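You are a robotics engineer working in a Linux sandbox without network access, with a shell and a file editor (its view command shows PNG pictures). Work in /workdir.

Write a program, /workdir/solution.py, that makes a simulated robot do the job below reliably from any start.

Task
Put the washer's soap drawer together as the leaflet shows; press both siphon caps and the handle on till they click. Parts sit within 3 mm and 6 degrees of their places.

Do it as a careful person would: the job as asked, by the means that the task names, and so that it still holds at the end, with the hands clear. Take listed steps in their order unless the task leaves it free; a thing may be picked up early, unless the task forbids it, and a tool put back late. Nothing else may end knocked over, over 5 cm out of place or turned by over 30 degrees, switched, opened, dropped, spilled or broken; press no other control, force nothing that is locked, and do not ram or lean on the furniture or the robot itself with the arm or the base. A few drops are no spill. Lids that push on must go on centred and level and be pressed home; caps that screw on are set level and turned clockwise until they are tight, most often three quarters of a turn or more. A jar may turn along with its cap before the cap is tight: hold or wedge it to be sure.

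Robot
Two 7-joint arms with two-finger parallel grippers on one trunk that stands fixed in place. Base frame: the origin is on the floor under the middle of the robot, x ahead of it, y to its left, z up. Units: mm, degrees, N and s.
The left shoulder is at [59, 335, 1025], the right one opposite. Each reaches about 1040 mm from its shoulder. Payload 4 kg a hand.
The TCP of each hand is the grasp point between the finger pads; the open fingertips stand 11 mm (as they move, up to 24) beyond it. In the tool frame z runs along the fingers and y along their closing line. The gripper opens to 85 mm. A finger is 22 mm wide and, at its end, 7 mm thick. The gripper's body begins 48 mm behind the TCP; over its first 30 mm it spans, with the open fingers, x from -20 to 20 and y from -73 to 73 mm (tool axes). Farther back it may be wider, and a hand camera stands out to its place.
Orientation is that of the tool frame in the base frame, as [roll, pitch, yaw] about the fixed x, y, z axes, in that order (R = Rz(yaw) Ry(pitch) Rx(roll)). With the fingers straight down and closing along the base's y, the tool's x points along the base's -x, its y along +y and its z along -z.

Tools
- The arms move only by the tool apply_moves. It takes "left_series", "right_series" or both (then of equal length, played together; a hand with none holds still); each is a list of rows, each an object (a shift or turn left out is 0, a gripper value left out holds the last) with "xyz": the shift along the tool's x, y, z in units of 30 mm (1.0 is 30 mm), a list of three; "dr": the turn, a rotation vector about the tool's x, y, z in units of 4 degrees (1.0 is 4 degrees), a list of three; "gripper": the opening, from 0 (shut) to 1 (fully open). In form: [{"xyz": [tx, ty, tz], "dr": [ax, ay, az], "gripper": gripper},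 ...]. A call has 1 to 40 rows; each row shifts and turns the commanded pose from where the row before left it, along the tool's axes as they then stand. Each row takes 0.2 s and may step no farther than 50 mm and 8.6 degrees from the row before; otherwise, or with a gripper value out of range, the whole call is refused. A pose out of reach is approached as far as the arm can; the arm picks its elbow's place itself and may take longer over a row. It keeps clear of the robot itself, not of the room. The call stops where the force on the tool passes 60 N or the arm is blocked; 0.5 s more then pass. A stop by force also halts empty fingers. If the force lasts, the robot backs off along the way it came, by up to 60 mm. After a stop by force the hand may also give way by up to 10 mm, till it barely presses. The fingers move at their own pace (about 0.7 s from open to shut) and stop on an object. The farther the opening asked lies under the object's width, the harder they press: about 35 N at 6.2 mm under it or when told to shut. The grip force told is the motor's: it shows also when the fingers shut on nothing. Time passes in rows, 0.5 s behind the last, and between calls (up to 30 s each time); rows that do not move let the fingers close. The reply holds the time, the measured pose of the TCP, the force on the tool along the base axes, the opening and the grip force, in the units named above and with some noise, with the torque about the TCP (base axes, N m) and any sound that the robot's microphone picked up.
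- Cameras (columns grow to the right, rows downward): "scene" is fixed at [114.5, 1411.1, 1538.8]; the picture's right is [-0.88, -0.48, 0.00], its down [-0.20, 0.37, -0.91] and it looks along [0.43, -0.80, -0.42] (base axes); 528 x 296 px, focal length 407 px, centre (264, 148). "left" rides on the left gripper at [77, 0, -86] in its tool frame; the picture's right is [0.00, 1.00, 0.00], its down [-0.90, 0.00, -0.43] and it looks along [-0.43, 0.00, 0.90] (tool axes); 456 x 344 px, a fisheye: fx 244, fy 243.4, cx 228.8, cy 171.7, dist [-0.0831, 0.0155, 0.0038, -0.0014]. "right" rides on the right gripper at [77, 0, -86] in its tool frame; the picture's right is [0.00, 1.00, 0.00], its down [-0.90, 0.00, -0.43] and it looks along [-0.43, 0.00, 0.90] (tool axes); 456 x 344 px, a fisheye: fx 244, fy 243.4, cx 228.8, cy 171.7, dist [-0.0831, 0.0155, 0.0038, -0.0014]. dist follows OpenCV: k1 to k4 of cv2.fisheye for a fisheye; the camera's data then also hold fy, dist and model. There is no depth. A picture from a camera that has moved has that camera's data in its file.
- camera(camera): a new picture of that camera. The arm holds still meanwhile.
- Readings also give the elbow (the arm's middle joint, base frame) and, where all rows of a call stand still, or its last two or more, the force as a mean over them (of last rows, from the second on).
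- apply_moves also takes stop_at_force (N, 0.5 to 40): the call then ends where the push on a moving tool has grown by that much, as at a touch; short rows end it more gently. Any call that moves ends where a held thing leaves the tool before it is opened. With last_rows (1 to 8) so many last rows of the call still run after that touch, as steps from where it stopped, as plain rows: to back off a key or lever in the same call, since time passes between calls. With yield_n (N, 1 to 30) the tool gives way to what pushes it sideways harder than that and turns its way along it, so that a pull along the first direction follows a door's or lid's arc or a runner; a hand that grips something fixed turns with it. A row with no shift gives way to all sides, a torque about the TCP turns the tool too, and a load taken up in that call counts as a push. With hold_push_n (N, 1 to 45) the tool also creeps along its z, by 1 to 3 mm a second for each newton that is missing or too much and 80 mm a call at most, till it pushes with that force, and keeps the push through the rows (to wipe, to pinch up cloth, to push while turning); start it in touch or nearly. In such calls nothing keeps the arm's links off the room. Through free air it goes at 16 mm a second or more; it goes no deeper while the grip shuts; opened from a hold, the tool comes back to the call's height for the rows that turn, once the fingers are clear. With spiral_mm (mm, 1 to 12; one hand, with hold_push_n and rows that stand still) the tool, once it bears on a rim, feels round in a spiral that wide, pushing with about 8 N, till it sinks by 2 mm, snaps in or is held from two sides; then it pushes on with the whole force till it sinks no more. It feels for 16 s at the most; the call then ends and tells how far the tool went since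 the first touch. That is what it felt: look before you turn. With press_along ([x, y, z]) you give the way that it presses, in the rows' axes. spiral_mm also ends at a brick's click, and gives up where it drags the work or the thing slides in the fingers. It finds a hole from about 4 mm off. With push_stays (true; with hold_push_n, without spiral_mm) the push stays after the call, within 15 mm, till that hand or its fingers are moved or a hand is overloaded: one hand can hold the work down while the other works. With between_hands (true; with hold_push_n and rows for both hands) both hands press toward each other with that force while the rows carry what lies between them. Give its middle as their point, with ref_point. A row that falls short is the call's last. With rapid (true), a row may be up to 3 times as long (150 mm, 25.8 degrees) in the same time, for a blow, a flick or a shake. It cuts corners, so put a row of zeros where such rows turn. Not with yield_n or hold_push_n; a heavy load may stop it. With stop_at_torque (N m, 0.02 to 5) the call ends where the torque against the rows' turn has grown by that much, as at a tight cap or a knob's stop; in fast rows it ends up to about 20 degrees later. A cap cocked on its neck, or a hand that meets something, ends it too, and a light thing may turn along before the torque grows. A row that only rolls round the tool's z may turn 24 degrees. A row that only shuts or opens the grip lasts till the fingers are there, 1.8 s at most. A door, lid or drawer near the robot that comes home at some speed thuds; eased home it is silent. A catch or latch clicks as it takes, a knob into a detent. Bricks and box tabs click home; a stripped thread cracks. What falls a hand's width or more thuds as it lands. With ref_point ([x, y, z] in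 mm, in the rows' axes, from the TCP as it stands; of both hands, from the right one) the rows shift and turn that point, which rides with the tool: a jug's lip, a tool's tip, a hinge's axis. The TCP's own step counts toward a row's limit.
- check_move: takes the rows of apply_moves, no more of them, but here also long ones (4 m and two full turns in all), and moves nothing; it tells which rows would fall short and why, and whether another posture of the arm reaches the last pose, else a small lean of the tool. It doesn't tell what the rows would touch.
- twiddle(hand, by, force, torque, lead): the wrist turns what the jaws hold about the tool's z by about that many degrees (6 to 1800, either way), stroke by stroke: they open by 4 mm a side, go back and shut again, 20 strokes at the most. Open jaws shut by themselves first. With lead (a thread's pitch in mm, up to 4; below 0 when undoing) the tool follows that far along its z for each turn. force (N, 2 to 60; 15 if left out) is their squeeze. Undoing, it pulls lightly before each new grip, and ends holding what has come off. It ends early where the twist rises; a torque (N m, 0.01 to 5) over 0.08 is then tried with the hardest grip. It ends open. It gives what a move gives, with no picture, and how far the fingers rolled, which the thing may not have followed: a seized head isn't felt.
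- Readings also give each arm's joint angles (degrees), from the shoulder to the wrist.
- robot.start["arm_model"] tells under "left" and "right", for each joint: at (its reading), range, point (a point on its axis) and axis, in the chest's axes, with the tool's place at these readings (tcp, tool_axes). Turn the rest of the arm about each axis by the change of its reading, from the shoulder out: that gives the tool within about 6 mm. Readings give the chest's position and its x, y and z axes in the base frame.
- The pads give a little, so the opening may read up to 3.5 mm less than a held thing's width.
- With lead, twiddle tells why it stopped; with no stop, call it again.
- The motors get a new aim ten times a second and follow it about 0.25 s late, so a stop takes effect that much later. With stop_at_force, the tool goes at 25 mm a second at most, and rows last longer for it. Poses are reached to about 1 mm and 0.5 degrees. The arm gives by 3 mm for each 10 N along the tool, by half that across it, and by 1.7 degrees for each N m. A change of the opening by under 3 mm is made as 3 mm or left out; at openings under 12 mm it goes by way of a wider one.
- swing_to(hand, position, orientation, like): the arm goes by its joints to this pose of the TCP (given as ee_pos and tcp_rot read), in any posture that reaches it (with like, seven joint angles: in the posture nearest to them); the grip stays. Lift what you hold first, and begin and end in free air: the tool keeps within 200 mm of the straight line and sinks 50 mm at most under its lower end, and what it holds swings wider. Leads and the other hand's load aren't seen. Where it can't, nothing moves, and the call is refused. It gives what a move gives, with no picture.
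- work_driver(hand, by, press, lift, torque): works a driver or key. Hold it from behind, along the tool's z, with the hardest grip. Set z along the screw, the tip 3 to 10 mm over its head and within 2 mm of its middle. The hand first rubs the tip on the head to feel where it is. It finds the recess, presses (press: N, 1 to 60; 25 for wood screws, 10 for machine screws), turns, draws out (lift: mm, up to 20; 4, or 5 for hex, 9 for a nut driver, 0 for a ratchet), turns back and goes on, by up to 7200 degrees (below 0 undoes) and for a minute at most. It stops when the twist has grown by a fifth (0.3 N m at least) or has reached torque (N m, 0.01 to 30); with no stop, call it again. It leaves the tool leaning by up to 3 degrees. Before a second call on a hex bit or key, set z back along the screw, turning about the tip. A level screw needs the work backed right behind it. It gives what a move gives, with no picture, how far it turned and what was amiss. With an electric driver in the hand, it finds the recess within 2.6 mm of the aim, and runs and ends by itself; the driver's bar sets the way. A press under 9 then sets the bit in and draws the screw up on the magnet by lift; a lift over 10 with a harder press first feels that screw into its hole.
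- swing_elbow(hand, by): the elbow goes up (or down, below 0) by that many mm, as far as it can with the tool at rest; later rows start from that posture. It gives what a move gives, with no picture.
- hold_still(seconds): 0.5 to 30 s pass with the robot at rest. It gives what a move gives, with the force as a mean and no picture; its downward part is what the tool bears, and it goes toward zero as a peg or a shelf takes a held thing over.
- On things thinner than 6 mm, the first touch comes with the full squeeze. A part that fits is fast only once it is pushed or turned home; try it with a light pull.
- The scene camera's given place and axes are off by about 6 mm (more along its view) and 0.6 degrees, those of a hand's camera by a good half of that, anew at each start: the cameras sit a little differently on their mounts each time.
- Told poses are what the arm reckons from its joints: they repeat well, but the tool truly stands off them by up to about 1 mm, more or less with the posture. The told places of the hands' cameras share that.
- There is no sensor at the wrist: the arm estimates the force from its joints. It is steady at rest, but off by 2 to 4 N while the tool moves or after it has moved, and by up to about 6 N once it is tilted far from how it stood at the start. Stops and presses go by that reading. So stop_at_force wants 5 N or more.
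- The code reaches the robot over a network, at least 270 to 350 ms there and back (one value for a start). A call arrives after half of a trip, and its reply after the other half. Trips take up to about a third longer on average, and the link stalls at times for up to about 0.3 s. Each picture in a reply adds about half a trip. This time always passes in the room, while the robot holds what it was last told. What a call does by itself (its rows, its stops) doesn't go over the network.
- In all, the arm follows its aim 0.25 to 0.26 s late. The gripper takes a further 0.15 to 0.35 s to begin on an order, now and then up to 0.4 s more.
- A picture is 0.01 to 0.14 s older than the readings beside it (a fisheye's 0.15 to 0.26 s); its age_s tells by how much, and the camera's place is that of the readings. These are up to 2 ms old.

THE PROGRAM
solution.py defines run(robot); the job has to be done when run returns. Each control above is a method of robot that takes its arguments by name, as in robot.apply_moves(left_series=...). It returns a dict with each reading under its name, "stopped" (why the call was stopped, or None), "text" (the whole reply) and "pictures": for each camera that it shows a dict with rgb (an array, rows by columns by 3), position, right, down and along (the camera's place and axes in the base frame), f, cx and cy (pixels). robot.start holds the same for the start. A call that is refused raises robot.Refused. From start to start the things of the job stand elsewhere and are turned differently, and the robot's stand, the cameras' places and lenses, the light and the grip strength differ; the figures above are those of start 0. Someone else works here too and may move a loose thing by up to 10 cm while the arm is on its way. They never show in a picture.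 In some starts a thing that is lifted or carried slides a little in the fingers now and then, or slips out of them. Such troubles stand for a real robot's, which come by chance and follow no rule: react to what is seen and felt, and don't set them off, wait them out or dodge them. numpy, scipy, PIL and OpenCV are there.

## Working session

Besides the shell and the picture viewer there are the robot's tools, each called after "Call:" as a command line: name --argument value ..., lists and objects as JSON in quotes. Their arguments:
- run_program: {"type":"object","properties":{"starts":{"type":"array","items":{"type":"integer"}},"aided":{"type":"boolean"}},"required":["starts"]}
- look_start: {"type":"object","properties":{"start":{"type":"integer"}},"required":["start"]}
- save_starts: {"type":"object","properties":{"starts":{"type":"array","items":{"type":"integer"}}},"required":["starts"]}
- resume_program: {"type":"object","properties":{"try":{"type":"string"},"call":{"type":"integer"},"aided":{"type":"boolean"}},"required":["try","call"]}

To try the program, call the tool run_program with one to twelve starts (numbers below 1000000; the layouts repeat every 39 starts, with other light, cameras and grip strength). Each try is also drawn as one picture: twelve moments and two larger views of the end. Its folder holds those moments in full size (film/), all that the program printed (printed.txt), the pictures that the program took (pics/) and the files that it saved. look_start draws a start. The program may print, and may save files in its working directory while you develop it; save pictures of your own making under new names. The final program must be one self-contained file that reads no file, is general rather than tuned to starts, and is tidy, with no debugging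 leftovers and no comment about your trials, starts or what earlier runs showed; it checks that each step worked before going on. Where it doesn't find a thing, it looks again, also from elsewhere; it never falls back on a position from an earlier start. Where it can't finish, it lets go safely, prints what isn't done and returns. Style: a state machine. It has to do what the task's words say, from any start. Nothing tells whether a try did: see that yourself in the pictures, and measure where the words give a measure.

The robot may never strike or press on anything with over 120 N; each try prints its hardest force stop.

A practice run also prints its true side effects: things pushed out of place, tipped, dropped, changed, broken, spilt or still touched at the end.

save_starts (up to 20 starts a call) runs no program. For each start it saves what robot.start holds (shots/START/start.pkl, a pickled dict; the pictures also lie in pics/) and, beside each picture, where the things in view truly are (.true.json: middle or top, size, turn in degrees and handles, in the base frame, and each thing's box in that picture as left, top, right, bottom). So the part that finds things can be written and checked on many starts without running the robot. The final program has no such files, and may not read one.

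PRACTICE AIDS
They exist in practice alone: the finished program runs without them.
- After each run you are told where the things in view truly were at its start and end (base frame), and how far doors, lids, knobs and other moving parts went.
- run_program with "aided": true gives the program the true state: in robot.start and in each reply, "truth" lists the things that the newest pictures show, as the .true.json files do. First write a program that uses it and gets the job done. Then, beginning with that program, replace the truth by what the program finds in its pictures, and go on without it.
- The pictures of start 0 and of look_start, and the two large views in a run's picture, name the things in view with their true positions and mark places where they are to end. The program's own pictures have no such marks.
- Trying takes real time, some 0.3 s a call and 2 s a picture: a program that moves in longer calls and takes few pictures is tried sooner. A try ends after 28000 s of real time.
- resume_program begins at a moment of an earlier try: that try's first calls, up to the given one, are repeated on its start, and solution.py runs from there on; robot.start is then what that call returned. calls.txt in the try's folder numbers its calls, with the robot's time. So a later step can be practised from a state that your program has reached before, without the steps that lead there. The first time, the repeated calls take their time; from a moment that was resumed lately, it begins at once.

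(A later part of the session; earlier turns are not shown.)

```bash
cd /workdir/dev; ./lg 012_start23 "== find" 200 | grep -v "^== \(take\|reach\|set_down\|release\)"
```

```text
== find [siphon cap] t=68 cpu=57 views=12 call=22
   call r 18  F [-1.0, 0.0, -2.0] open 85.0 0.0  head pan, tilt: [4.6, 51.9]
   call r 40  F [2.0, 0.0, 0.0] open 85.0 0.1  head pan, tilt: [4.6, 51.9]
   call r 23  F [2.0, -1.0, 2.0] open 85.0 0.0  head pan, tilt: [4.6, 51.9]
  spot siphon cap True [-77.5, -245.0, 11.7] [0.05, 1.0, 0.02] [0.78] [0.0, -1.4, 0.3] [12, 13]
  bore 12 0.0
  bore 13 -1.0
  plan right shift w 22.0 tilts [43.0, 52.0] slack [13.0, 23.0] room [8.0, 8.0] to [-100.0, -250.0, 0.0]
   call r 3  F [2.0, -1.0, 2.0] open 32.3 0.0  head pan, tilt: [4.6, 51.9]
   call r 32  F [0.0, -1.0, -1.0] open 32.3 0.0  head pan, tilt: [4.6, 51.9]
  reach [0.88, 0.71] [0.1, 0.0, 0.5, 0.2, -0.1, -0.0] [-0.4, -1.7, 0.3]
   call r 3  F [1.0, 0.0, 0.0] open 32.3 0.1  head pan, tilt: [4.6, 51.9]
   call r 3  F [1.0, 0.0, 0.0] open 32.3 0.1  head pan, tilt: [4.6, 51.9]
   call r 3  F [1.0, -0.0, -1.0] open 32.3 0.0  head pan, tilt: [4.6, 51.9]
   call r 7 {'stop_at_force': 10} F [1.0, -1.0, -0.0] open 32.3 0.1  head pan, tilt: [4.6, 51.9]
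   call r 3  F [1.0, -1.0, -0.0] open 21.6 41.9  head pan, tilt: [4.6, 51.9]
   call r 7 {'stop_at_force': 20} F [0.0, -0.0, -2.0] open 21.6 41.9  head pan, tilt: [4.6, 51.9]
   call r 20  F [3.0, -0.0, 0.0] open 21.6 42.2  head pan, tilt: [4.6, 51.9]
   call r 3  F [2.0, -1.0, 2.0] open 21.6 41.7  head pan, tilt: [4.6, 51.9]
   call r 3  F [2.0, -1.0, 2.0] open 21.6 42.3  head pan, tilt: [4.6, 51.9]
   call r 3  F [2.0, -0.0, 1.0] open 21.6 42.2  head pan, tilt: [4.6, 51.9]
   call r 9 {'stop_at_force': 7} F [0.0, -1.0, 7.0] open 21.6 41.8  head pan, tilt: [4.6, 51.9]
   call r 3  F [2.0, -0.0, 2.0] open 31.9 0.1  head pan, tilt: [4.6, 51.9]
   call r 6  F [0.0, 0.0, -0.0] open 31.9 0.1  head pan, tilt: [4.6, 51.9]
   call r 4  F [-0.0, 0.0, -0.0] open 31.9 0.1  head pan, tilt: [4.6, 51.9]
   call r 3  F [-0.0, 0.0, -0.0] open 85.0 0.0  head pan, tilt: [4.6, 51.9]
== find [siphon cap] t=163 cpu=63 views=15 call=45
   call r 25  F [-0.0, -0.0, -2.0] open 85.0 0.0  head pan, tilt: [4.6, 51.9]
   call r 15  F [-1.0, -1.0, -0.0] open 85.0 0.1  head pan, tilt: [4.6, 51.9]
  spot siphon cap True [-100.6, -249.3, 17.6] [0.01, 0.0, -1.0] [0.86] [-0.2, 0.4, -1.8] [15, 16]
  bore 15 1.0
  bore 16 1.0
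  plan right final w 22.0 tilts [10.0, 10.0] slack [25.0, 33.0] room [8.0, 6.8] to [21.0, 30.0, 6.0]
   call r 3  F [-1.0, -1.0, -0.0] open 32.3 0.1  head pan, tilt: [4.6, 51.9]
   call r 38  F [-0.0, 1.0, -4.0] open 32.3 0.1  head pan, tilt: [4.6, 51.9]
  reach [1.0, 0.85] [0.0, -0.1, 0.2, 0.3, 0.1, 0.0] [-0.1, 0.2, -1.7]
   call r 3  F [1.0, -2.0, -4.0] open 32.3 0.0  head pan, tilt: [4.6, 51.9]
   call r 3  F [-0.0, -2.0, -4.0] open 32.3 0.0  head pan, tilt: [4.6, 51.9]
   call r 3  F [-0.0, -2.0, -4.0] open 32.3 0.0  head pan, tilt: [4.6, 51.9]
   call r 7 {'stop_at_force': 10} F [0.0, 0.0, -1.0] open 32.3 0.1  head pan, tilt: [4.6, 51.9]
   call r 3  F [0.0, 0.0, -1.0] open 21.6 42.1  head pan, tilt: [4.6, 51.9]
   call r 7 {'stop_at_force': 20} F [-2.0, -0.0, -3.0] open 21.6 41.3  head pan, tilt: [4.6, 51.9]
== aim [siphon cap] t=201 cpu=69 views=18 call=58
   call l 30  F [0.0, -1.0, -0.0] open 85.0 0.1  head pan, tilt: [4.6, 51.9]
   call r 31  F [1.0, 3.0, 0.0] open 21.6 41.4 [-0.2, -1.0, 36.9, 0.1, -0.1, 0.2] head pan, tilt: [4.6, 51.9]
   call l 14  F [1.0, 0.0, -1.0] open 85.0 0.1  head pan, tilt: [4.6, 51.9]
  gauge siphon cap 0.75 moved [0.4, -1.0, 0.8, -2.5, -0.2, 0.0] to place [0.3, -2.4, 38.2, -2.3, -0.2, 0.2] shell [-0.1, 0.4, -0.4, -0.0, -0.0, 0.0] [0.3, -0.8, -0.8] [18, 19]
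== fit [siphon cap] t=220 cpu=71 views=20 call=63
   call r 3  F [1.0, -0.0, -3.0] open 21.6 41.8 [0.6, 0.2, 31.3, -0.0, -0.1, -0.2] head pan, tilt: [4.6, 51.9]
   call r 3  F [1.0, -0.0, -3.0] open 21.6 41.4 [0.5, 0.3, 31.3, -0.0, -0.0, -0.2] head pan, tilt: [4.6, 51.9]
   call r 3  F [2.0, 2.0, -3.0] open 21.6 41.5 [-1.1, -0.5, 30.2, -0.1, 0.3, 0.3] head pan, tilt: [4.6, 51.9]
   call r 12 {'stop_at_force': 14} F [2.0, -2.0, -1.0] open 21.6 41.6 [-0.8, -0.2, 15.5, -0.1, 0.0, 0.2] head pan, tilt: [4.6, 51.9]
   call r 8 {'stop_at_force': 14} F [-0.0, -0.0, 4.0] open 21.6 42.3 [-0.3, -0.0, 1.1, -0.0, 0.0, 0.2] head pan, tilt: [4.6, 51.9]
== press [siphon cap] t=231 cpu=71 views=20 call=68
   call r 3  F [-2.0, -2.0, 8.0] open 21.6 41.4 [-0.2, -0.1, 0.9, -0.1, 0.0, 0.2] head pan, tilt: [4.6, 51.9]
   call r 3  F [-2.0, -2.0, 12.0] open 21.6 41.6 [-0.2, -0.0, 0.7, -0.0, -0.0, 0.2] head pan, tilt: [4.6, 51.9]
   call r 3  F [-2.0, -1.0, 13.0] open 21.6 41.8 [-0.4, 0.8, -0.3, 0.2, -0.1, 0.3] head pan, tilt: [4.6, 51.9] | heard: snap
   call r 4  F [2.0, 0.0, 3.0] open 21.6 41.8 [-0.4, 0.9, -0.3, -0.0, -0.1, 0.2] head pan, tilt: [4.6, 51.9]
   call r 3  F [-0.0, -0.0, -0.0] open 32.3 0.0  head pan, tilt: [4.6, 51.9]
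   call r 6  F [-1.0, 0.0, -2.0] open 32.3 0.2  head pan, tilt: [4.6, 51.9]
   call r 3  F [1.0, -1.0, -1.0] open 32.3 0.1  head pan, tilt: [4.6, 51.9]
   call r 3  F [1.0, -1.0, -1.0] open 85.0 0.1  head pan, tilt: [4.6, 51.9]
== check [siphon cap] t=244 cpu=71 views=20 call=76
  gauge siphon cap 0.65 moved [-0.9, -0.7, -1.6, -2.9, 0.3, 0.0] to place [-0.2, -1.8, -1.4, -2.9, 0.4, -0.1] shell [-0.6, 1.2, -0.1, -0.1, -0.0, 0.1] [0.2, -0.9, -2.5] [20, 21]
== find [siphon cap] t=244 cpu=72 views=22 call=78
   call l 14  F [0.0, -2.0, -1.0] open 85.0 0.1  head pan, tilt: [4.6, 51.9]
   call r 8  F [-1.0, 2.0, -2.0] open 85.0 0.1  head pan, tilt: [4.6, 51.9]
   call r 34  F [-0.0, 1.0, -4.0] open 85.0 0.2  head pan, tilt: [4.6, 51.9]
  spot siphon cap True [-42.8, -168.6, 11.7] [-0.01, 1.0, 0.02] [0.83] [-0.1, -0.1, 0.2] [22, 23]
  bore 22 0.0
  bore 23 1.0
  plan right shift w 22.0 tilts [31.0, 32.0] slack [22.0, 22.0] room [8.0, 8.0] to [-110.0, -234.0, 11.0]
   call r 3  F [-0.0, 1.0, -4.0] open 31.5 0.0  head pan, tilt: [4.6, 51.9]
   call r 9  F [-1.0, 1.0, -3.0] open 31.5 0.0  head pan, tilt: [4.6, 51.9]
  reach [0.95, 0.84] [0.0, 0.4, 0.5, 0.2, -0.2, -0.0] [0.2, -0.4, -0.1]
   call r 3  F [-0.0, -1.0, -4.0] open 31.5 0.1  head pan, tilt: [4.6, 51.9]
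   call r 3  F [-1.0, -1.0, -4.0] open 31.5 0.1  head pan, tilt: [4.6, 51.9]
   call r 3  F [-1.0, -0.0, -4.0] open 31.5 0.1  head pan, tilt: [4.6, 51.9]
   call r 7 {'stop_at_force': 10} F [-1.0, 1.0, -2.0] open 31.5 0.0  head pan, tilt: [4.6, 51.9]
   call r 3  F [-1.0, 1.0, -2.0] open 21.6 42.2  head pan, tilt: [4.6, 51.9]
   call r 7 {'stop_at_force': 20} F [0.0, 2.0, -7.0] open 21.6 41.4  head pan, tilt: [4.6, 51.9]
   call r 10  F [0.0, -1.0, -5.0] open 21.6 41.6  head pan, tilt: [4.6, 51.9]
   call r 3  F [-1.0, 1.0, -3.0] open 21.6 41.8  head pan, tilt: [4.6, 51.9]
   call r 3  F [-0.0, 1.0, -3.0] open 21.6 41.8  head pan, tilt: [4.6, 51.9]
   call r 3  F [0.0, 0.0, -4.0] open 21.6 41.5  head pan, tilt: [4.6, 51.9]
   call r 9 {'stop_at_force': 7} F [0.0, 0.0, -0.0] open 21.6 42.0  head pan, tilt: [4.6, 51.9]
   call r 3  F [0.0, 0.0, -2.0] open 31.5 0.0  head pan, tilt: [4.6, 51.9]
   call r 6  F [-2.0, 2.0, -4.0] open 31.5 0.1  head pan, tilt: [4.6, 51.9]
   call r 4  F [1.0, 0.0, -5.0] open 31.5 0.1  head pan, tilt: [4.6, 51.9]
   call r 3  F [2.0, 0.0, -4.0] open 84.8 0.1  head pan, tilt: [4.6, 51.9]
== find [siphon cap] t=307 cpu=86 views=25 call=101
   call r 14  F [1.0, -1.0, -2.0] open 84.8 0.0  head pan, tilt: [4.6, 51.9]
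   call r 27  F [1.0, 1.0, 1.0] open 84.8 0.1  head pan, tilt: [4.6, 51.9]
  spot siphon cap True [-103.1, -250.5, 10.1] [0.0, 1.0, 0.04] [0.75] [-0.6, -0.8, -1.3] [25, 26]
  bore 25 0.0
  bore 26 1.0
  plan right shift w 22.0 tilts [33.0, 60.0] slack [21.0, 30.0] room [8.0, 8.0] to [-100.0, -250.0, 0.0]
   call r 3  F [2.0, 1.0, 1.0] open 32.3 0.1  head pan, tilt: [4.6, 51.9]
   call r 24  F [2.0, -2.0, -1.0] open 32.3 0.0  head pan, tilt: [4.6, 51.9]
  reach [0.84, 0.75] [-0.0, 0.1, 0.1, 0.1, 0.1, 0.0] [-0.6, -0.9, -1.4]
   call r 3  F [3.0, -2.0, 0.0] open 32.3 0.0  head pan, tilt: [4.6, 51.9]
   call r 3  F [3.0, -2.0, 0.0] open 32.3 0.1  head pan, tilt: [4.6, 51.9]
   call r 3  F [3.0, -1.0, -1.0] open 32.3 0.1  head pan, tilt: [4.6, 51.9]
   call r 7 {'stop_at_force': 10} F [2.0, 0.0, -1.0] open 32.3 0.0  head pan, tilt: [4.6, 51.9]
   call r 3  F [2.0, 0.0, -1.0] open 22.1 41.9  head pan, tilt: [4.6, 51.9]
   call r 7 {'stop_at_force': 20} F [0.0, 1.0, -3.0] open 22.1 41.6  head pan, tilt: [4.6, 51.9]
   call r 35  F [1.0, 1.0, -2.0] open 22.1 42.1  head pan, tilt: [4.6, 51.9]
   call r 3  F [-0.0, 1.0, -1.0] open 22.1 42.6  head pan, tilt: [4.6, 51.9]
   call r 3  F [0.0, 1.0, -1.0] open 22.1 41.8  head pan, tilt: [4.6, 51.9]
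   call r 3  F [0.0, 1.0, -1.0] open 22.1 41.6  head pan, tilt: [4.6, 51.9]
   call r 9 {'stop_at_force': 7} F [1.0, 1.0, -1.0] open 22.1 41.7  stopped in row 9 (right hand): the force on the tool changed by as much as was asked; the commanded pose now lies on the row's line,
   call r 3  F [1.0, 1.0, -1.0] open 31.5 0.1  head pan, tilt: [4.6, 51.9]
   call r 6  F [-2.0, 2.0, -4.0] open 31.5 0.0  head pan, tilt: [4.6, 51.9]
   call r 4  F [-1.0, 1.0, -4.0] open 31.5 0.1  head pan, tilt: [4.6, 51.9]
   call r 3  F [-1.0, 1.0, -4.0] open 85.0 0.1  head pan, tilt: [4.6, 51.9]
== find [siphon cap] t=367 cpu=92 views=28 call=123
   call r 30  F [1.0, 3.0, -2.0] open 85.0 0.1  head pan, tilt: [4.6, 51.9]
   call r 15  F [1.0, 1.0, -1.0] open 85.0 0.1  head pan, tilt: [4.6, 51.9]
  spot siphon cap True [-100.2, -249.8, 17.6] [0.01, 0.01, -1.0] [0.89] [0.3, -0.1, -1.9] [28, 29]
  bore 28 1.0
  bore 29 1.0
  plan right final w 22.0 tilts [9.0, 10.0] slack [25.0, 34.0] room [8.0, 6.8] to [20.0, -33.0, 5.0]
   call r 3  F [1.0, 1.0, -1.0] open 31.5 0.1  head pan, tilt: [4.6, 51.9]
   call r 38  F [0.0, 0.0, -2.0] open 31.5 0.1  head pan, tilt: [4.6, 51.9]
  reach [0.99, 0.86] [0.3, 0.0, 0.2, -0.3, -0.1, 0.0] [0.2, -0.4, -1.7]
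   call r 3  F [-0.0, 3.0, -1.0] open 31.5 0.1  head pan, tilt: [4.6, 51.9]
   call r 3  F [-1.0, 3.0, -2.0] open 31.5 0.0  head pan, tilt: [4.6, 51.9]
   call r 3  F [-1.0, 3.0, -2.0] open 31.5 0.2  head pan, tilt: [4.6, 51.9]
   call r 7 {'stop_at_force': 10} F [0.0, 2.0, 1.0] open 31.5 0.0  head pan, tilt: [4.6, 51.9]
   call r 3  F [0.0, 2.0, 1.0] open 21.6 42.0  head pan, tilt: [4.6, 51.9]
   call r 7 {'stop_at_force': 20} F [0.0, -1.0, -3.0] open 21.6 41.6  head pan, tilt: [4.6, 51.9]
== aim [siphon cap] t=406 cpu=98 views=31 call=136
   call r 30  F [-0.0, -2.0, -2.0] open 21.6 41.9 [0.3, 0.8, 37.7, 0.1, -0.3, 0.1] head pan, tilt: [4.6, 51.9]
   call l 15  F [0.0, -1.0, -1.0] open 85.0 0.0  head pan, tilt: [4.6, 51.9]
  gauge siphon cap 0.67 moved [-0.4, -1.2, 1.9, -2.5, 0.4, 0.0] to place [-0.1, -0.6, 39.2, -2.4, 0.1, 0.1] shell [0.0, 0.1, 0.4, 0.0, -0.0, -0.0] [0.2, -1.7, -1.4] [31, 32]
== fit [siphon cap] t=418 cpu=100 views=33 call=140
   call r 3  F [1.0, -1.0, -2.0] open 21.6 41.9 [-0.5, -0.3, 31.6, -0.3, 0.3, -0.3] head pan, tilt: [4.6, 51.9]
   call r 3  F [0.0, -2.0, -2.0] open 21.6 41.7 [0.8, 0.0, 30.9, 0.2, -0.2, 0.2] head pan, tilt: [4.6, 51.9]
   call r 3  F [1.0, -2.0, -3.0] open 21.6 41.5 [-0.4, 0.2, 30.7, 0.2, 0.3, 0.2] head pan, tilt: [4.6, 51.9]
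   call r 12 {'stop_at_force': 14} F [2.0, -0.0, -1.0] open 21.6 41.7 [-0.1, -0.3, 23.3, 0.1, 0.4, 0.2] stopped in row 12 (right hand): the force on the tool changed by as much as was asked; the comma
   short right [7.3, 0.4] goal [599.0, 12.0, 815.0] [0.01, 0.21, -0.98] model [613.0, 53.0, 117.0] q [45.0, 56.0, 38.0, 69.0, -48.0, 65.0, -90.0] elbow [315.0, -88.0, 1257.0]
   call r 4  F [2.0, 1.0, -3.0] open 21.6 41.6 [-0.0, 0.6, 31.5, 0.3, -0.2, 0.2] head pan, tilt: [4.6, 51.9]
!! fit: the siphon cap does not go in
== aim [siphon cap] t=428 cpu=100 views=33 call=145
   call l 15  F [0.0, -1.0, -1.0] open 85.0 0.1  head pan, tilt: [4.6, 51.9]
   call r 3  F [1.0, -1.0, -3.0] open 21.6 41.9 [0.7, 0.5, 37.4, 0.3, -0.2, 0.2] head pan, tilt: [4.6, 51.9]
   call l 15  F [0.0, 1.0, -1.0] open 85.0 0.0  head pan, tilt: [4.6, 51.9]
  gauge siphon cap 0.66 moved [0.5, 0.1, 0.5, -0.3, -0.2, 0.0] to place [1.1, 0.8, 37.9, -0.0, -0.4, 0.2] shell [0.0, -0.2, -0.0, 0.0, -0.0, -0.0] [0.3, -0.4, -0.8] [33, 34]
== fit [siphon cap] t=438 cpu=101 views=35 call=150
   call r 3  F [2.0, 0.0, -1.0] open 21.6 41.7 [-0.8, -0.3, 31.3, -0.1, 0.1, -0.3] head pan, tilt: [4.6, 51.9]
   call r 3  F [2.0, 0.0, -2.0] open 21.6 41.8 [0.4, -0.1, 30.4, -0.1, 0.1, 0.2] head pan, tilt: [4.6, 51.9]
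   call r 3  F [2.0, 0.0, -2.0] open 21.6 42.2 [0.3, -0.1, 31.7, -0.1, 0.1, 0.2] head pan, tilt: [4.6, 51.9]
   call r 12 {'stop_at_force': 14} F [-1.0, -3.0, 11.0] open 21.6 41.7 [0.6, 0.8, 24.3, -0.0, 0.1, 0.2] head pan, tilt: [4.6, 51.9]
   short right [8.4, 0.2] goal [598.0, 11.0, 814.0] [0.01, 0.22, -0.98] model [612.0, 53.0, 117.0] q [44.0, 56.0, 38.0, 69.0, -48.0, 65.0, -90.0] elbow [315.0, -90.0, 1257.0]
   call r 8 {'stop_at_force': 14} F [1.0, -2.0, -2.0] open 21.6 41.9 [1.5, 2.7, 23.4, 0.4, -0.2, 0.3] stopped in row 6 (right hand): the force on the tool changed by as much as was asked; the commande
   short right [24.1, 0.5] goal [598.0, 11.0, 798.0] [0.01, 0.22, -0.98] model [610.0, 51.0, 116.0] q [44.0, 56.0, 37.0, 69.0, -48.0, 64.0, -89.0] elbow [316.0, -90.0, 1258.0]
   call r 5  F [3.0, 0.0, -3.0] open 21.6 41.6 [0.5, 0.6, 30.5, -0.0, -0.4, -0.2] head pan, tilt: [4.6, 51.9]
!! fit: the siphon cap does not go in
== aim [siphon cap] t=450 cpu=101 views=35 call=156
   call l 15  F [1.0, -2.0, -0.0] open 85.0 0.1  head pan, tilt: [4.6, 51.9]
   call r 3  F [2.0, -0.0, -2.0] open 21.6 42.2 [0.1, 0.9, 36.6, -0.0, -0.3, -0.2] head pan, tilt: [4.6, 51.9]
   call l 15  F [1.0, 1.0, -1.0] open 85.0 0.1  head pan, tilt: [4.6, 51.9]
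  gauge siphon cap 0.68 moved [-0.2, 1.3, -0.3, 0.4, 0.3, -0.0] to place [-0.1, 2.1, 36.2, 0.3, 0.0, -0.2] shell [-0.1, 0.1, 0.1, 0.0, -0.0, -0.0] [0.2, 1.9, -1.4] [35, 36]
== fit [siphon cap] t=461 cpu=103 views=37 call=161
   call r 3  F [-0.0, 0.0, -1.0] open 21.6 42.2 [0.5, 0.3, 31.4, 0.3, 0.3, 0.2] head pan, tilt: [4.6, 51.9]
   call r 3  F [-0.0, 0.0, -1.0] open 21.6 41.2 [-0.1, 0.1, 30.7, -0.2, -0.3, 0.3] head pan, tilt: [4.6, 51.9]
   call r 3  F [0.0, 1.0, -1.0] open 21.6 42.2 [-0.3, -1.1, 31.7, -0.2, 0.2, -0.2] head pan, tilt: [4.6, 51.9]
   call r 12 {'stop_at_force': 14} F [1.0, 2.0, 0.0] open 21.6 41.9 [0.0, 0.8, 15.9, 0.1, 0.2, -0.1] head pan, tilt: [4.6, 51.9]
   call r 8 {'stop_at_force': 14} F [-0.0, 1.0, 2.0] open 21.6 41.8 [0.1, 0.4, 0.4, 0.1, 0.2, -0.2] head pan, tilt: [4.6, 51.9]
== press [siphon cap] t=472 cpu=103 views=37 call=166
   call r 3  F [-2.0, -1.0, 6.0] open 21.6 41.4 [0.2, 0.5, 0.2, 0.2, 0.2, -0.1] head pan, tilt: [4.6, 51.9]
   call r 3  F [-2.0, -0.0, 10.0] open 21.6 41.6 [0.4, 0.6, 0.2, 0.4, 0.0, -0.2] head pan, tilt: [4.6, 51.9]
   call r 3  F [-4.0, -1.0, 14.0] open 21.6 41.8 [0.4, 0.6, 0.1, 0.5, 0.0, -0.1] head pan, tilt: [4.6, 51.9]
   call r 3  F [-4.0, -2.0, 18.0] open 21.6 41.8 [0.5, 0.7, -0.0, 0.6, -0.2, -0.1] head pan, tilt: [4.6, 51.9]
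   call r 3  F [-3.0, -1.0, 22.0] open 21.6 41.7 [0.6, 0.4, 0.0, 0.7, -0.4, -0.1] head pan, tilt: [4.6, 51.9]
< truncated lines 176-209 >
...0, -1.0, 0.0] open 14.1 0.1  head pan, tilt: [4.6, 51.9]
   call l 3  F [-0.0, -1.0, -0.0] open 14.1 0.2  head pan, tilt: [4.6, 51.9]
   call l 3  F [-0.0, -1.0, -0.0] open 85.0 0.0  head pan, tilt: [4.6, 51.9]
== check [long divider] t=557 cpu=107 views=43 call=204
  gauge long divider 0.85 moved [-0.4, 0.0, 0.4, -0.4, -0.0, 0.1] to place [0.1, -0.2, 0.3, -0.3, -0.0, 0.1] shell [-0.2, -0.5, 0.1, 0.0, -0.0, 0.0] [0.3, 0.0, -0.1] [43, 44]
== find [short divider] t=557 cpu=108 views=45 call=206
   call l 17  F [0.0, 0.0, 0.0] open 85.0 0.1  head pan, tilt: [4.6, 51.9]
   call r 34  F [-1.0, 0.0, 0.0] open 85.0 0.1  head pan, tilt: [4.6, 51.9]
  spot short divider True [85.3, -209.9, 30.7] [0.01, 0.03, -1.0] [0.69] [-0.1, -0.7, -3.8] [45]
  plan right final w 4 tilts [2.0, 0.0] slack [41.0, 27.0] room [8.0, 8.0] to [20.0, -0.0, 4.0]
   call r 3  F [-1.0, -0.0, 0.0] open 14.5 0.1  head pan, tilt: [4.6, 51.9]
   call r 13  F [-0.0, 1.0, -2.0] open 14.5 0.1  head pan, tilt: [4.6, 51.9]
  reach [0.8, 0.67] [0.1, 0.1, 0.5, 0.8, -0.1, 0.3] [-0.1, -1.1, -3.3]
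   call r 3  F [-0.0, 1.0, -1.0] open 14.5 0.2  head pan, tilt: [4.6, 51.9]
   call r 7 {'stop_at_force': 10} F [-1.0, -2.0, -1.0] open 14.5 0.0  head pan, tilt: [4.6, 51.9]
   call r 3  F [-1.0, -1.0, -1.0] open 4.0 38.0  head pan, tilt: [4.6, 51.9]
   call r 7 {'stop_at_force': 20} F [1.0, -1.0, -4.0] open 4.0 37.7  head pan, tilt: [4.6, 51.9]
== aim [short divider] t=587 cpu=111 views=47 call=216
   call r 14  F [2.0, -2.0, -0.0] open 4.0 37.4 [1.1, -0.2, 69.7, -0.0, -8.0, 0.3] head pan, tilt: [4.6, 51.9]
   call l 14  F [1.0, 0.0, -2.0] open 85.0 0.0  head pan, tilt: [4.6, 51.9]
  gauge short divider 0.92 moved [0.3, 0.0, 4.3, -0.1, -0.5, -0.0] to place [1.0, -0.3, 74.2, -0.1, -8.5, 0.3] shell [-0.2, 0.1, -0.2, -0.1, 0.0, -0.0] [-0.1, -0.1, 1.1] [47, 48]
== fit [short divider] t=595 cpu=112 views=49 call=220
   call r 3  F [1.0, 0.0, -1.0] open 4.0 37.8 [2.8, 0.4, 63.1, 0.3, -8.3, -0.3] head pan, tilt: [4.6, 51.9]
   call r 3  F [1.0, 1.0, -2.0] open 4.0 37.7 [2.5, -0.1, 63.2, -0.2, -7.9, -0.2] head pan, tilt: [4.6, 51.9]
   call r 3  F [1.0, 1.0, -2.0] open 4.0 38.0 [1.4, 0.2, 63.2, -0.2, -7.9, 0.3] head pan, tilt: [4.6, 51.9]
   call r 22 {'stop_at_force': 14} F [2.0, -0.0, 0.0] open 4.0 37.6 [-0.6, 0.9, 44.0, -0.0, -0.0, 0.1] head pan, tilt: [4.6, 51.9]
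   call r 17 {'stop_at_force': 14} F [0.0, -1.0, 5.0] open 4.0 38.2 [-0.3, 0.6, 1.7, 0.1, -0.0, 0.1] head pan, tilt: [4.6, 51.9]
   call r 3  F [2.0, 0.0, 1.0] open 14.1 0.0  head pan, tilt: [4.6, 51.9]
   call r 6  F [3.0, 1.0, -3.0] open 14.1 0.1  head pan, tilt: [4.6, 51.9]
   call r 3  F [4.0, 1.0, -4.0] open 14.1 0.1  head pan, tilt: [4.6, 51.9]
   call r 3  F [4.0, 1.0, -4.0] open 84.8 0.0  head pan, tilt: [4.6, 51.9]
== check [short divider] t=617 cpu=112 views=49 call=229
  gauge short divider 0.78 moved [0.6, -0.3, 0.7, -1.0, -0.6, 0.7] to place [0.6, -0.5, 0.4, -0.9, -0.6, 0.8] shell [-0.0, 0.2, 0.3, -0.1, 0.0, -0.0] [0.4, -0.6, -0.1] [49, 50]
== find [short divider] t=617 cpu=113 views=51 call=231
   call l 14  F [-0.0, -1.0, -0.0] open 85.0 0.0  head pan, tilt: [4.6, 51.9]
   call r 14  F [2.0, 2.0, -4.0] open 84.8 0.1  head pan, tilt: [4.6, 51.9]
  spot short divider True [-14.9, -289.9, 31.3] [-0.0, 0.0, -1.0] [0.74] [-0.5, -0.5, -3.2] [51]
  plan right final w 4 tilts [0.0, 0.0] slack [29.0, 45.0] room [8.0, 8.0] to [20.0, -70.0, 4.0]
   call r 3  F [2.0, 2.0, -4.0] open 13.7 0.0  head pan, tilt: [4.6, 51.9]
   call r 14  F [0.0, 2.0, -2.0] open 13.7 0.0  head pan, tilt: [4.6, 51.9]
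  reach [0.89, 0.81] [0.1, -0.3, -0.0, -0.1, -0.2, 0.7] [-0.5, -0.7, -3.2]
   call r 3  F [2.0, 0.0, -1.0] open 13.7 0.2  head pan, tilt: [4.6, 51.9]
   call r 3  F [2.0, -1.0, -2.0] open 13.7 0.1  head pan, tilt: [4.6, 51.9]
   call r 3  F [1.0, 0.0, -2.0] open 13.7 0.1  head pan, tilt: [4.6, 51.9]
   call r 7 {'stop_at_force': 10} F [2.0, 0.0, -0.0] open 13.7 0.1  head pan, tilt: [4.6, 51.9]
   call r 3  F [3.0, 2.0, -0.0] open 4.0 37.8  head pan, tilt: [4.6, 51.9]
   call r 7 {'stop_at_force': 20} F [1.0, 1.0, -5.0] open 4.0 37.2  head pan, tilt: [4.6, 51.9]
== aim [short divider] t=646 cpu=116 views=53 call=243
   call r 14  F [0.0, 1.0, -2.0] open 4.0 37.1 [1.6, -0.4, 68.8, 0.2, -7.9, 0.4] head pan, tilt: [4.6, 51.9]
   call l 30  F [1.0, -1.0, -1.0] open 85.0 0.0  head pan, tilt: [4.6, 51.9]
  gauge short divider 0.88 moved [0.3, 0.4, 3.6, -0.3, 0.5, 0.1] to place [1.6, -0.3, 72.2, -0.1, -7.4, 0.5] shell [-0.2, 0.3, 0.1, -0.0, 0.0, -0.0] [-0.1, -0.5, 0.8] [53, 54]
== fit [short divider] t=657 cpu=117 views=55 call=247
   call r 3  F [-0.0, 1.0, 0.0] open 4.0 36.8 [2.4, 0.1, 63.6, -0.2, -7.9, -0.0] head pan, tilt: [4.6, 51.9]
   call r 3  F [-0.0, 1.0, 0.0] open 4.0 37.9 [2.5, 0.1, 63.7, -0.2, -7.9, -0.0] head pan, tilt: [4.6, 51.9]
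   call r 3  F [0.0, 1.0, 0.0] open 4.0 37.7 [1.3, -0.5, 63.3, -0.2, -7.9, -0.0] head pan, tilt: [4.6, 51.9]
   call r 22 {'stop_at_force': 14} F [1.0, -0.0, -1.0] open 4.0 38.0 [0.1, 0.3, 44.0, 0.4, -0.2, -0.1] head pan, tilt: [4.6, 51.9]
   call r 17 {'stop_at_force': 14} F [1.0, 0.0, 4.0] open 4.0 37.9 [0.1, 0.7, 0.7, 0.3, -0.0, 0.0] head pan, tilt: [4.6, 51.9]
   call r 3  F [2.0, 1.0, -1.0] open 14.1 0.0  head pan, tilt: [4.6, 51.9]
   call r 6  F [1.0, 1.0, -4.0] open 14.1 0.0  head pan, tilt: [4.6, 51.9]
   call r 3  F [0.0, 0.0, -1.0] open 14.1 0.0  head pan, tilt: [4.6, 51.9]
   call r 3  F [0.0, 0.0, -1.0] open 85.0 0.1  head pan, tilt: [4.6, 51.9]
== check [short divider] t=679 cpu=117 views=55 call=256
  gauge short divider 0.91 moved [0.4, -0.4, 0.3, -1.1, -0.3, 0.1] to place [0.4, -0.5, 0.4, -1.1, -0.3, 0.2] shell [0.0, 0.1, -0.2, -0.0, 0.0, -0.0] [0.1, -0.2, 0.1] [55, 56]
== find [sieve] t=679 cpu=117 views=57 call=258
   call l 40  F [0.0, 0.0, -1.0] open 85.0 0.1  head pan, tilt: [4.6, 51.9]
   call l 4  F [0.0, -1.0, 0.0] open 85.0 0.1  head pan, tilt: [4.6, 51.9]
   call r 21  F [2.0, 3.0, -1.0] open 85.0 0.1  head pan, tilt: [4.6, 51.9]
  spot sieve True [-14.5, -209.7, 34.6] [0.0, 0.01, -1.0] [0.83] [0.1, -0.2, 0.1] [57]
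  plan right final w 4 tilts [1.0, 0.0] slack [33.0, 23.0] room [8.0, 8.0] to [88.0, -105.0, 4.0]
   call r 3  F [2.0, 3.0, -1.0] open 13.7 0.1  head pan, tilt: [4.6, 51.9]
   call r 15  F [0.0, 1.0, -2.0] open 13.7 0.1  head pan, tilt: [4.6, 51.9]
!! reach: the sieve is not where it was
   call r 3  F [0.0, 1.0, -2.0] open 13.7 0.0  head pan, tilt: [4.6, 51.9]
   call r 6  F [1.0, 1.0, -2.0] open 13.7 0.1  head pan, tilt: [4.6, 51.9]
   call r 3  F [-1.0, 1.0, -4.0] open 13.7 0.0  head pan, tilt: [4.6, 51.9]
   call r 3  F [-1.0, 1.0, -4.0] open 85.0 0.1  head pan, tilt: [4.6, 51.9]
== find [sieve] t=712 cpu=119 views=59 call=269
   call r 16  F [3.0, 1.0, -2.0] open 85.0 0.1  head pan, tilt: [4.6, 51.9]
  spot sieve True [-14.6, -209.7, 35.2] [0.0, -0.0, -1.0] [0.77] [0.0, -0.3, 0.7] [59]
  plan right final w 4 tilts [0.0, 0.0] slack [32.0, 23.0] room [8.0, 8.0] to [88.0, -105.0, 4.0]
   call r 3  F [2.0, 1.0, -2.0] open 14.5 0.2  head pan, tilt: [4.6, 51.9]
   call r 14  F [2.0, 2.0, -2.0] open 14.5 0.1  head pan, tilt: [4.6, 51.9]
!! reach: the sieve is not where it was
   call r 3  F [2.0, 2.0, -2.0] open 14.5 0.1  head pan, tilt: [4.6, 51.9]
   call r 6  F [1.0, -0.0, -4.0] open 14.5 0.1  head pan, tilt: [4.6, 51.9]
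   call r 3  F [1.0, 0.0, -3.0] open 14.5 0.2  head pan, tilt: [4.6, 51.9]
   call r 3  F [1.0, 0.0, -3.0] open 85.0 0.1  head pan, tilt: [4.6, 51.9]
== find [sieve] t=732 cpu=121 views=61 call=278
   call r 10  F [3.0, -0.0, -2.0] open 85.0 0.1  head pan, tilt: [4.6, 51.9]
  spot sieve True [-14.7, -209.7, 35.0] [0.0, -0.01, -1.0] [0.81] [-0.1, -0.2, 0.6] [61]
  plan right final w 4 tilts [0.0, 0.0] slack [32.0, 23.0] room [8.0, 8.0] to [88.0, -105.0, 4.0]
   call r 3  F [3.0, -0.0, -2.0] open 13.7 0.0  head pan, tilt: [4.6, 51.9]
   call r 10  F [-1.0, 1.0, -2.0] open 13.7 0.0  head pan, tilt: [4.6, 51.9]
!! reach: the sieve is not where it was
   call r 3  F [-1.0, 1.0, -2.0] open 13.7 0.0  head pan, tilt: [4.6, 51.9]
   call r 6  F [1.0, 2.0, -3.0] open 13.7 0.1  head pan, tilt: [4.6, 51.9]
   call r 3  F [0.0, 2.0, -4.0] open 13.7 0.1  head pan, tilt: [4.6, 51.9]
   call r 3  F [0.0, 2.0, -4.0] open 84.8 0.1  head pan, tilt: [4.6, 51.9]
== find [sieve] t=750 cpu=123 views=63 call=287
   call r 10  F [1.0, 1.0, -2.0] open 84.8 0.1  head pan, tilt: [4.6, 51.9]
  spot sieve True [-14.9, -209.9, 35.0] [0.0, -0.01, -1.0] [0.8] [-0.3, -0.4, 0.6] [63]
  plan right final w 4 tilts [0.0, 0.0] slack [32.0, 23.0] room [8.0, 8.0] to [88.0, -105.0, 4.0]
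   call r 3  F [1.0, 1.0, -2.0] open 14.5 0.1  head pan, tilt: [4.6, 51.9]
   call r 10  F [-0.0, 1.0, -0.0] open 14.5 0.0  head pan, tilt: [4.6, 51.9]
  reach [0.71, 0.79] [-0.0, -0.0, -0.1, -0.1, -0.1, -0.1] [-0.4, -0.4, 0.4]
   call r 3  F [-1.0, 1.0, 0.0] open 14.5 0.1  head pan, tilt: [4.6, 51.9]
   call r 3  F [-1.0, 1.0, 0.0] open 14.5 0.0  head pan, tilt: [4.6, 51.9]
   call r 3  F [0.0, 1.0, -0.0] open 14.5 0.1  head pan, tilt: [4.6, 51.9]
   call r 7 {'stop_at_force': 10} F [0.0, 2.0, -1.0] open 14.5 0.1  head pan, tilt: [4.6, 51.9]
   call r 3  F [0.0, 2.0, -1.0] open 4.0 37.6  head pan, tilt: [4.6, 51.9]
   call r 7 {'stop_at_force': 20} F [-0.0, 2.0, -4.0] open 4.0 37.3  head pan, tilt: [4.6, 51.9]
== aim [sieve] t=772 cpu=125 views=65 call=298
   call r 11  F [-1.0, -0.0, -3.0] open 4.0 37.8 [-3.0, 0.2, 70.0, 0.5, 7.9, 0.1] head pan, tilt: [4.6, 51.9]
   call l 17  F [0.0, -0.0, -2.0] open 85.0 0.2  head pan, tilt: [4.6, 51.9]
  gauge sieve 0.8 moved [1.1, 0.4, -0.2, -0.0, -0.3, -0.2] to place [-2.6, 0.9, 70.3, 0.4, 7.5, -0.2] shell [0.3, -0.4, -0.7, -0.0, 0.1, 0.1] [0.2, 0.0, 0.3] [65, 66]
== fit [sieve] t=780 cpu=126 views=67 call=302
   call r 3  F [2.0, 1.0, -4.0] open 4.0 37.7 [-2.5, 0.1, 63.7, -0.2, 8.0, 0.3] head pan, tilt: [4.6, 51.9]
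   call r 3  F [2.0, 1.0, -4.0] open 4.0 37.6 [-2.4, -0.2, 63.1, -0.1, 8.0, -0.3] head pan, tilt: [4.6, 51.9]
   call r 3  F [2.0, 1.0, -4.0] open 4.0 38.1 [-2.4, -0.3, 63.0, -0.2, 8.0, 0.2] head pan, tilt: [4.6, 51.9]
   call r 23 {'stop_at_force': 14} F [1.0, 1.0, -1.0] open 4.0 37.5 [0.3, 0.3, 43.7, 0.2, 0.2, 0.2] head pan, tilt: [4.6, 51.9]
   call r 17 {'stop_at_force': 14} F [1.0, 4.0, 3.0] open 4.0 37.4 [0.5, 0.4, 1.4, 0.2, 0.0, 0.2] head pan, tilt: [4.6, 51.9]
   call r 3  F [1.0, 4.0, -1.0] open 14.1 0.0  head pan, tilt: [4.6, 51.9]
   call r 6  F [2.0, 2.0, -2.0] open 14.1 0.0  head pan, tilt: [4.6, 51.9]
   call r 3  F [2.0, 1.0, -5.0] open 14.1 0.0  head pan, tilt: [4.6, 51.9]
   call r 3  F [2.0, 1.0, -5.0] open 85.0 0.0  head pan, tilt: [4.6, 51.9]
== check [sieve] t=802 cpu=126 views=67 call=311
  gauge sieve 0.7 moved [0.2, 0.4, 0.9, -0.3, -0.3, 0.4] to place [-1.1, 0.2, 0.6, -0.3, -0.4, 0.1] shell [0.8, 0.1, 0.3, -0.0, 0.1, 0.3] [-0.7, -0.2, 0.2] [67, 68]
== find [gel flap] t=802 cpu=127 views=69 call=313
   call l 17  F [1.0, -1.0, 1.0] open 85.0 0.1  head pan, tilt: [4.6, 51.9]
   call r 13  F [2.0, 4.0, -1.0] open 85.0 0.0  head pan, tilt: [4.6, 51.9]
  spot gel flap True [85.2, -290.0, 30.8] [-0.0, 0.01, -1.0] [0.75] [-0.4, -0.8, -3.6] [69]
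  plan right final w 4 tilts [10.0, 10.0] slack [25.0, 16.0] room [8.0, 8.0] to [89.0, 20.0, 4.0]
   call r 3  F [2.0, 4.0, -1.0] open 14.1 0.2  head pan, tilt: [4.6, 51.9]
   call r 14  F [-0.0, 2.0, -1.0] open 14.1 0.1  head pan, tilt: [4.6, 51.9]
!! reach: the gel flap is not where it was
   call r 3  F [-0.0, 2.0, -1.0] open 14.1 0.0  head pan, tilt: [4.6, 51.9]
   call r 6  F [0.0, 4.0, -3.0] open 14.1 0.1  head pan, tilt: [4.6, 51.9]
   call r 3  F [1.0, 4.0, -3.0] open 14.1 0.0  head pan, tilt: [4.6, 51.9]
   call r 3  F [1.0, 4.0, -3.0] open 84.8 0.1  head pan, tilt: [4.6, 51.9]
== find [gel flap] t=827 cpu=129 views=71 call=323
   call r 12  F [2.0, 2.0, -2.0] open 84.8 0.0  head pan, tilt: [4.6, 51.9]
  spot gel flap True [85.1, -289.8, 30.9] [-0.01, -0.01, -1.0] [0.7] [-0.5, -0.6, -3.5] [71]
  plan right final w 4 tilts [10.0, 10.0] slack [23.0, 16.0] room [8.0, 8.0] to [89.0, 20.0, 4.0]
   call r 3  F [2.0, 2.0, -2.0] open 13.7 0.0  head pan, tilt: [4.6, 51.9]
   call r 14  F [2.0, 2.0, -1.0] open 13.7 0.1  head pan, tilt: [4.6, 51.9]
  reach [0.47, 0.83] [0.0, -0.5, 0.4, -0.7, 0.3, -0.6] [-0.3, -0.7, -3.1]
   call r 3  F [2.0, 2.0, -1.0] open 13.7 0.0  head pan, tilt: [4.6, 51.9]
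   call r 3  F [1.0, 2.0, -1.0] open 13.7 0.0  head pan, tilt: [4.6, 51.9]
   call r 3  F [2.0, 2.0, -0.0] open 13.7 0.1  head pan, tilt: [4.6, 51.9]
   call r 7 {'stop_at_force': 10} F [1.0, 1.0, 2.0] open 13.7 0.0  head pan, tilt: [4.6, 51.9]
   call r 3  F [2.0, 1.0, 2.0] open 4.0 37.9  head pan, tilt: [4.6, 51.9]
   call r 7 {'stop_at_force': 20} F [1.0, 4.0, -4.0] open 4.0 37.9  head pan, tilt: [4.6, 51.9]
== aim [gel flap] t=850 cpu=131 views=73 call=334
   call r 17  F [1.0, 1.0, -1.0] open 4.0 38.1  right hand out of reach, approached as far as the arm can: row 14 (row 14: joint 4 at its end (1 is at the shoulder); short by 27.0 mm and 1.0 degrees) 
   short right [39.6, 0.9] goal [672.0, 70.0, 899.0] [0.03, -0.0, -1.0] model [749.0, 103.0, 33.0] q [32.0, 72.0, 21.0, 3.0, -20.0, 103.0, -31.0] elbow [401.0, -120.0, 1155.0]
!! aim: the right hand did not get to its place (out of reach)
== aim [gel flap] t=855 cpu=132 views=73 call=335
   call r 4  F [0.0, 1.0, -0.0] open 4.0 37.5  right hand out of reach, approached as far as the arm can: row 2 (row 2: joint 4 at its end (1 is at the shoulder); short by 20.0 mm and 1.0 degrees) | h
   short right [20.5, 1.1] goal [672.0, 70.0, 899.0] [0.03, -0.0, -1.0] model [749.0, 103.0, 33.0] q [33.0, 73.0, 25.0, 2.0, -23.0, 102.0, -32.0] elbow [400.0, -113.0, 1144.0]
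!! aim: the right hand did not get to its place (out of reach)
== aim [gel flap] t=857 cpu=132 views=73 call=336
   call r 3  F [1.0, 1.0, -0.0] open 4.0 37.8  right hand out of reach, approached as far as the arm can: row 1 (row 1: joint 4 at its end (1 is at the shoulder); short by 16.0 mm and 1.0 degrees) | h
   short right [16.0, 0.9] goal [672.0, 70.0, 899.0] [0.03, -0.0, -1.0] model [749.0, 103.0, 33.0] q [34.0, 74.0, 25.0, 2.0, -23.0, 102.0, -32.0] elbow [400.0, -112.0, 1141.0]
!! aim: the right hand did not get to its place (out of reach)
== aim [gel flap] t=858 cpu=132 views=73 call=337
   call r 3  F [0.0, 3.0, -0.0] open 4.0 37.6 [-4.5, -9.2, 76.5, 0.6, 7.3, -0.0] right hand out of reach, approached as far as the arm can: row 1 (row 1: joint 4 at its end (1 is at the shoulder); sho
   short right [12.8, 1.0] goal [672.0, 70.0, 899.0] [0.03, -0.0, -1.0] model [749.0, 103.0, 33.0] q [34.0, 74.0, 25.0, 2.0, -23.0, 102.0, -32.0] elbow [401.0, -112.0, 1140.0]
!! aim: the right hand did not get to its place (out of reach)
== finish [gel flap] t=860 cpu=132 views=73 call=338
   call r 26  F [3.0, 1.0, -3.0] open 4.0 37.6  head pan, tilt: [4.6, 51.9]
!! Not done: gel flap, softener cover, front panel, handle
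```

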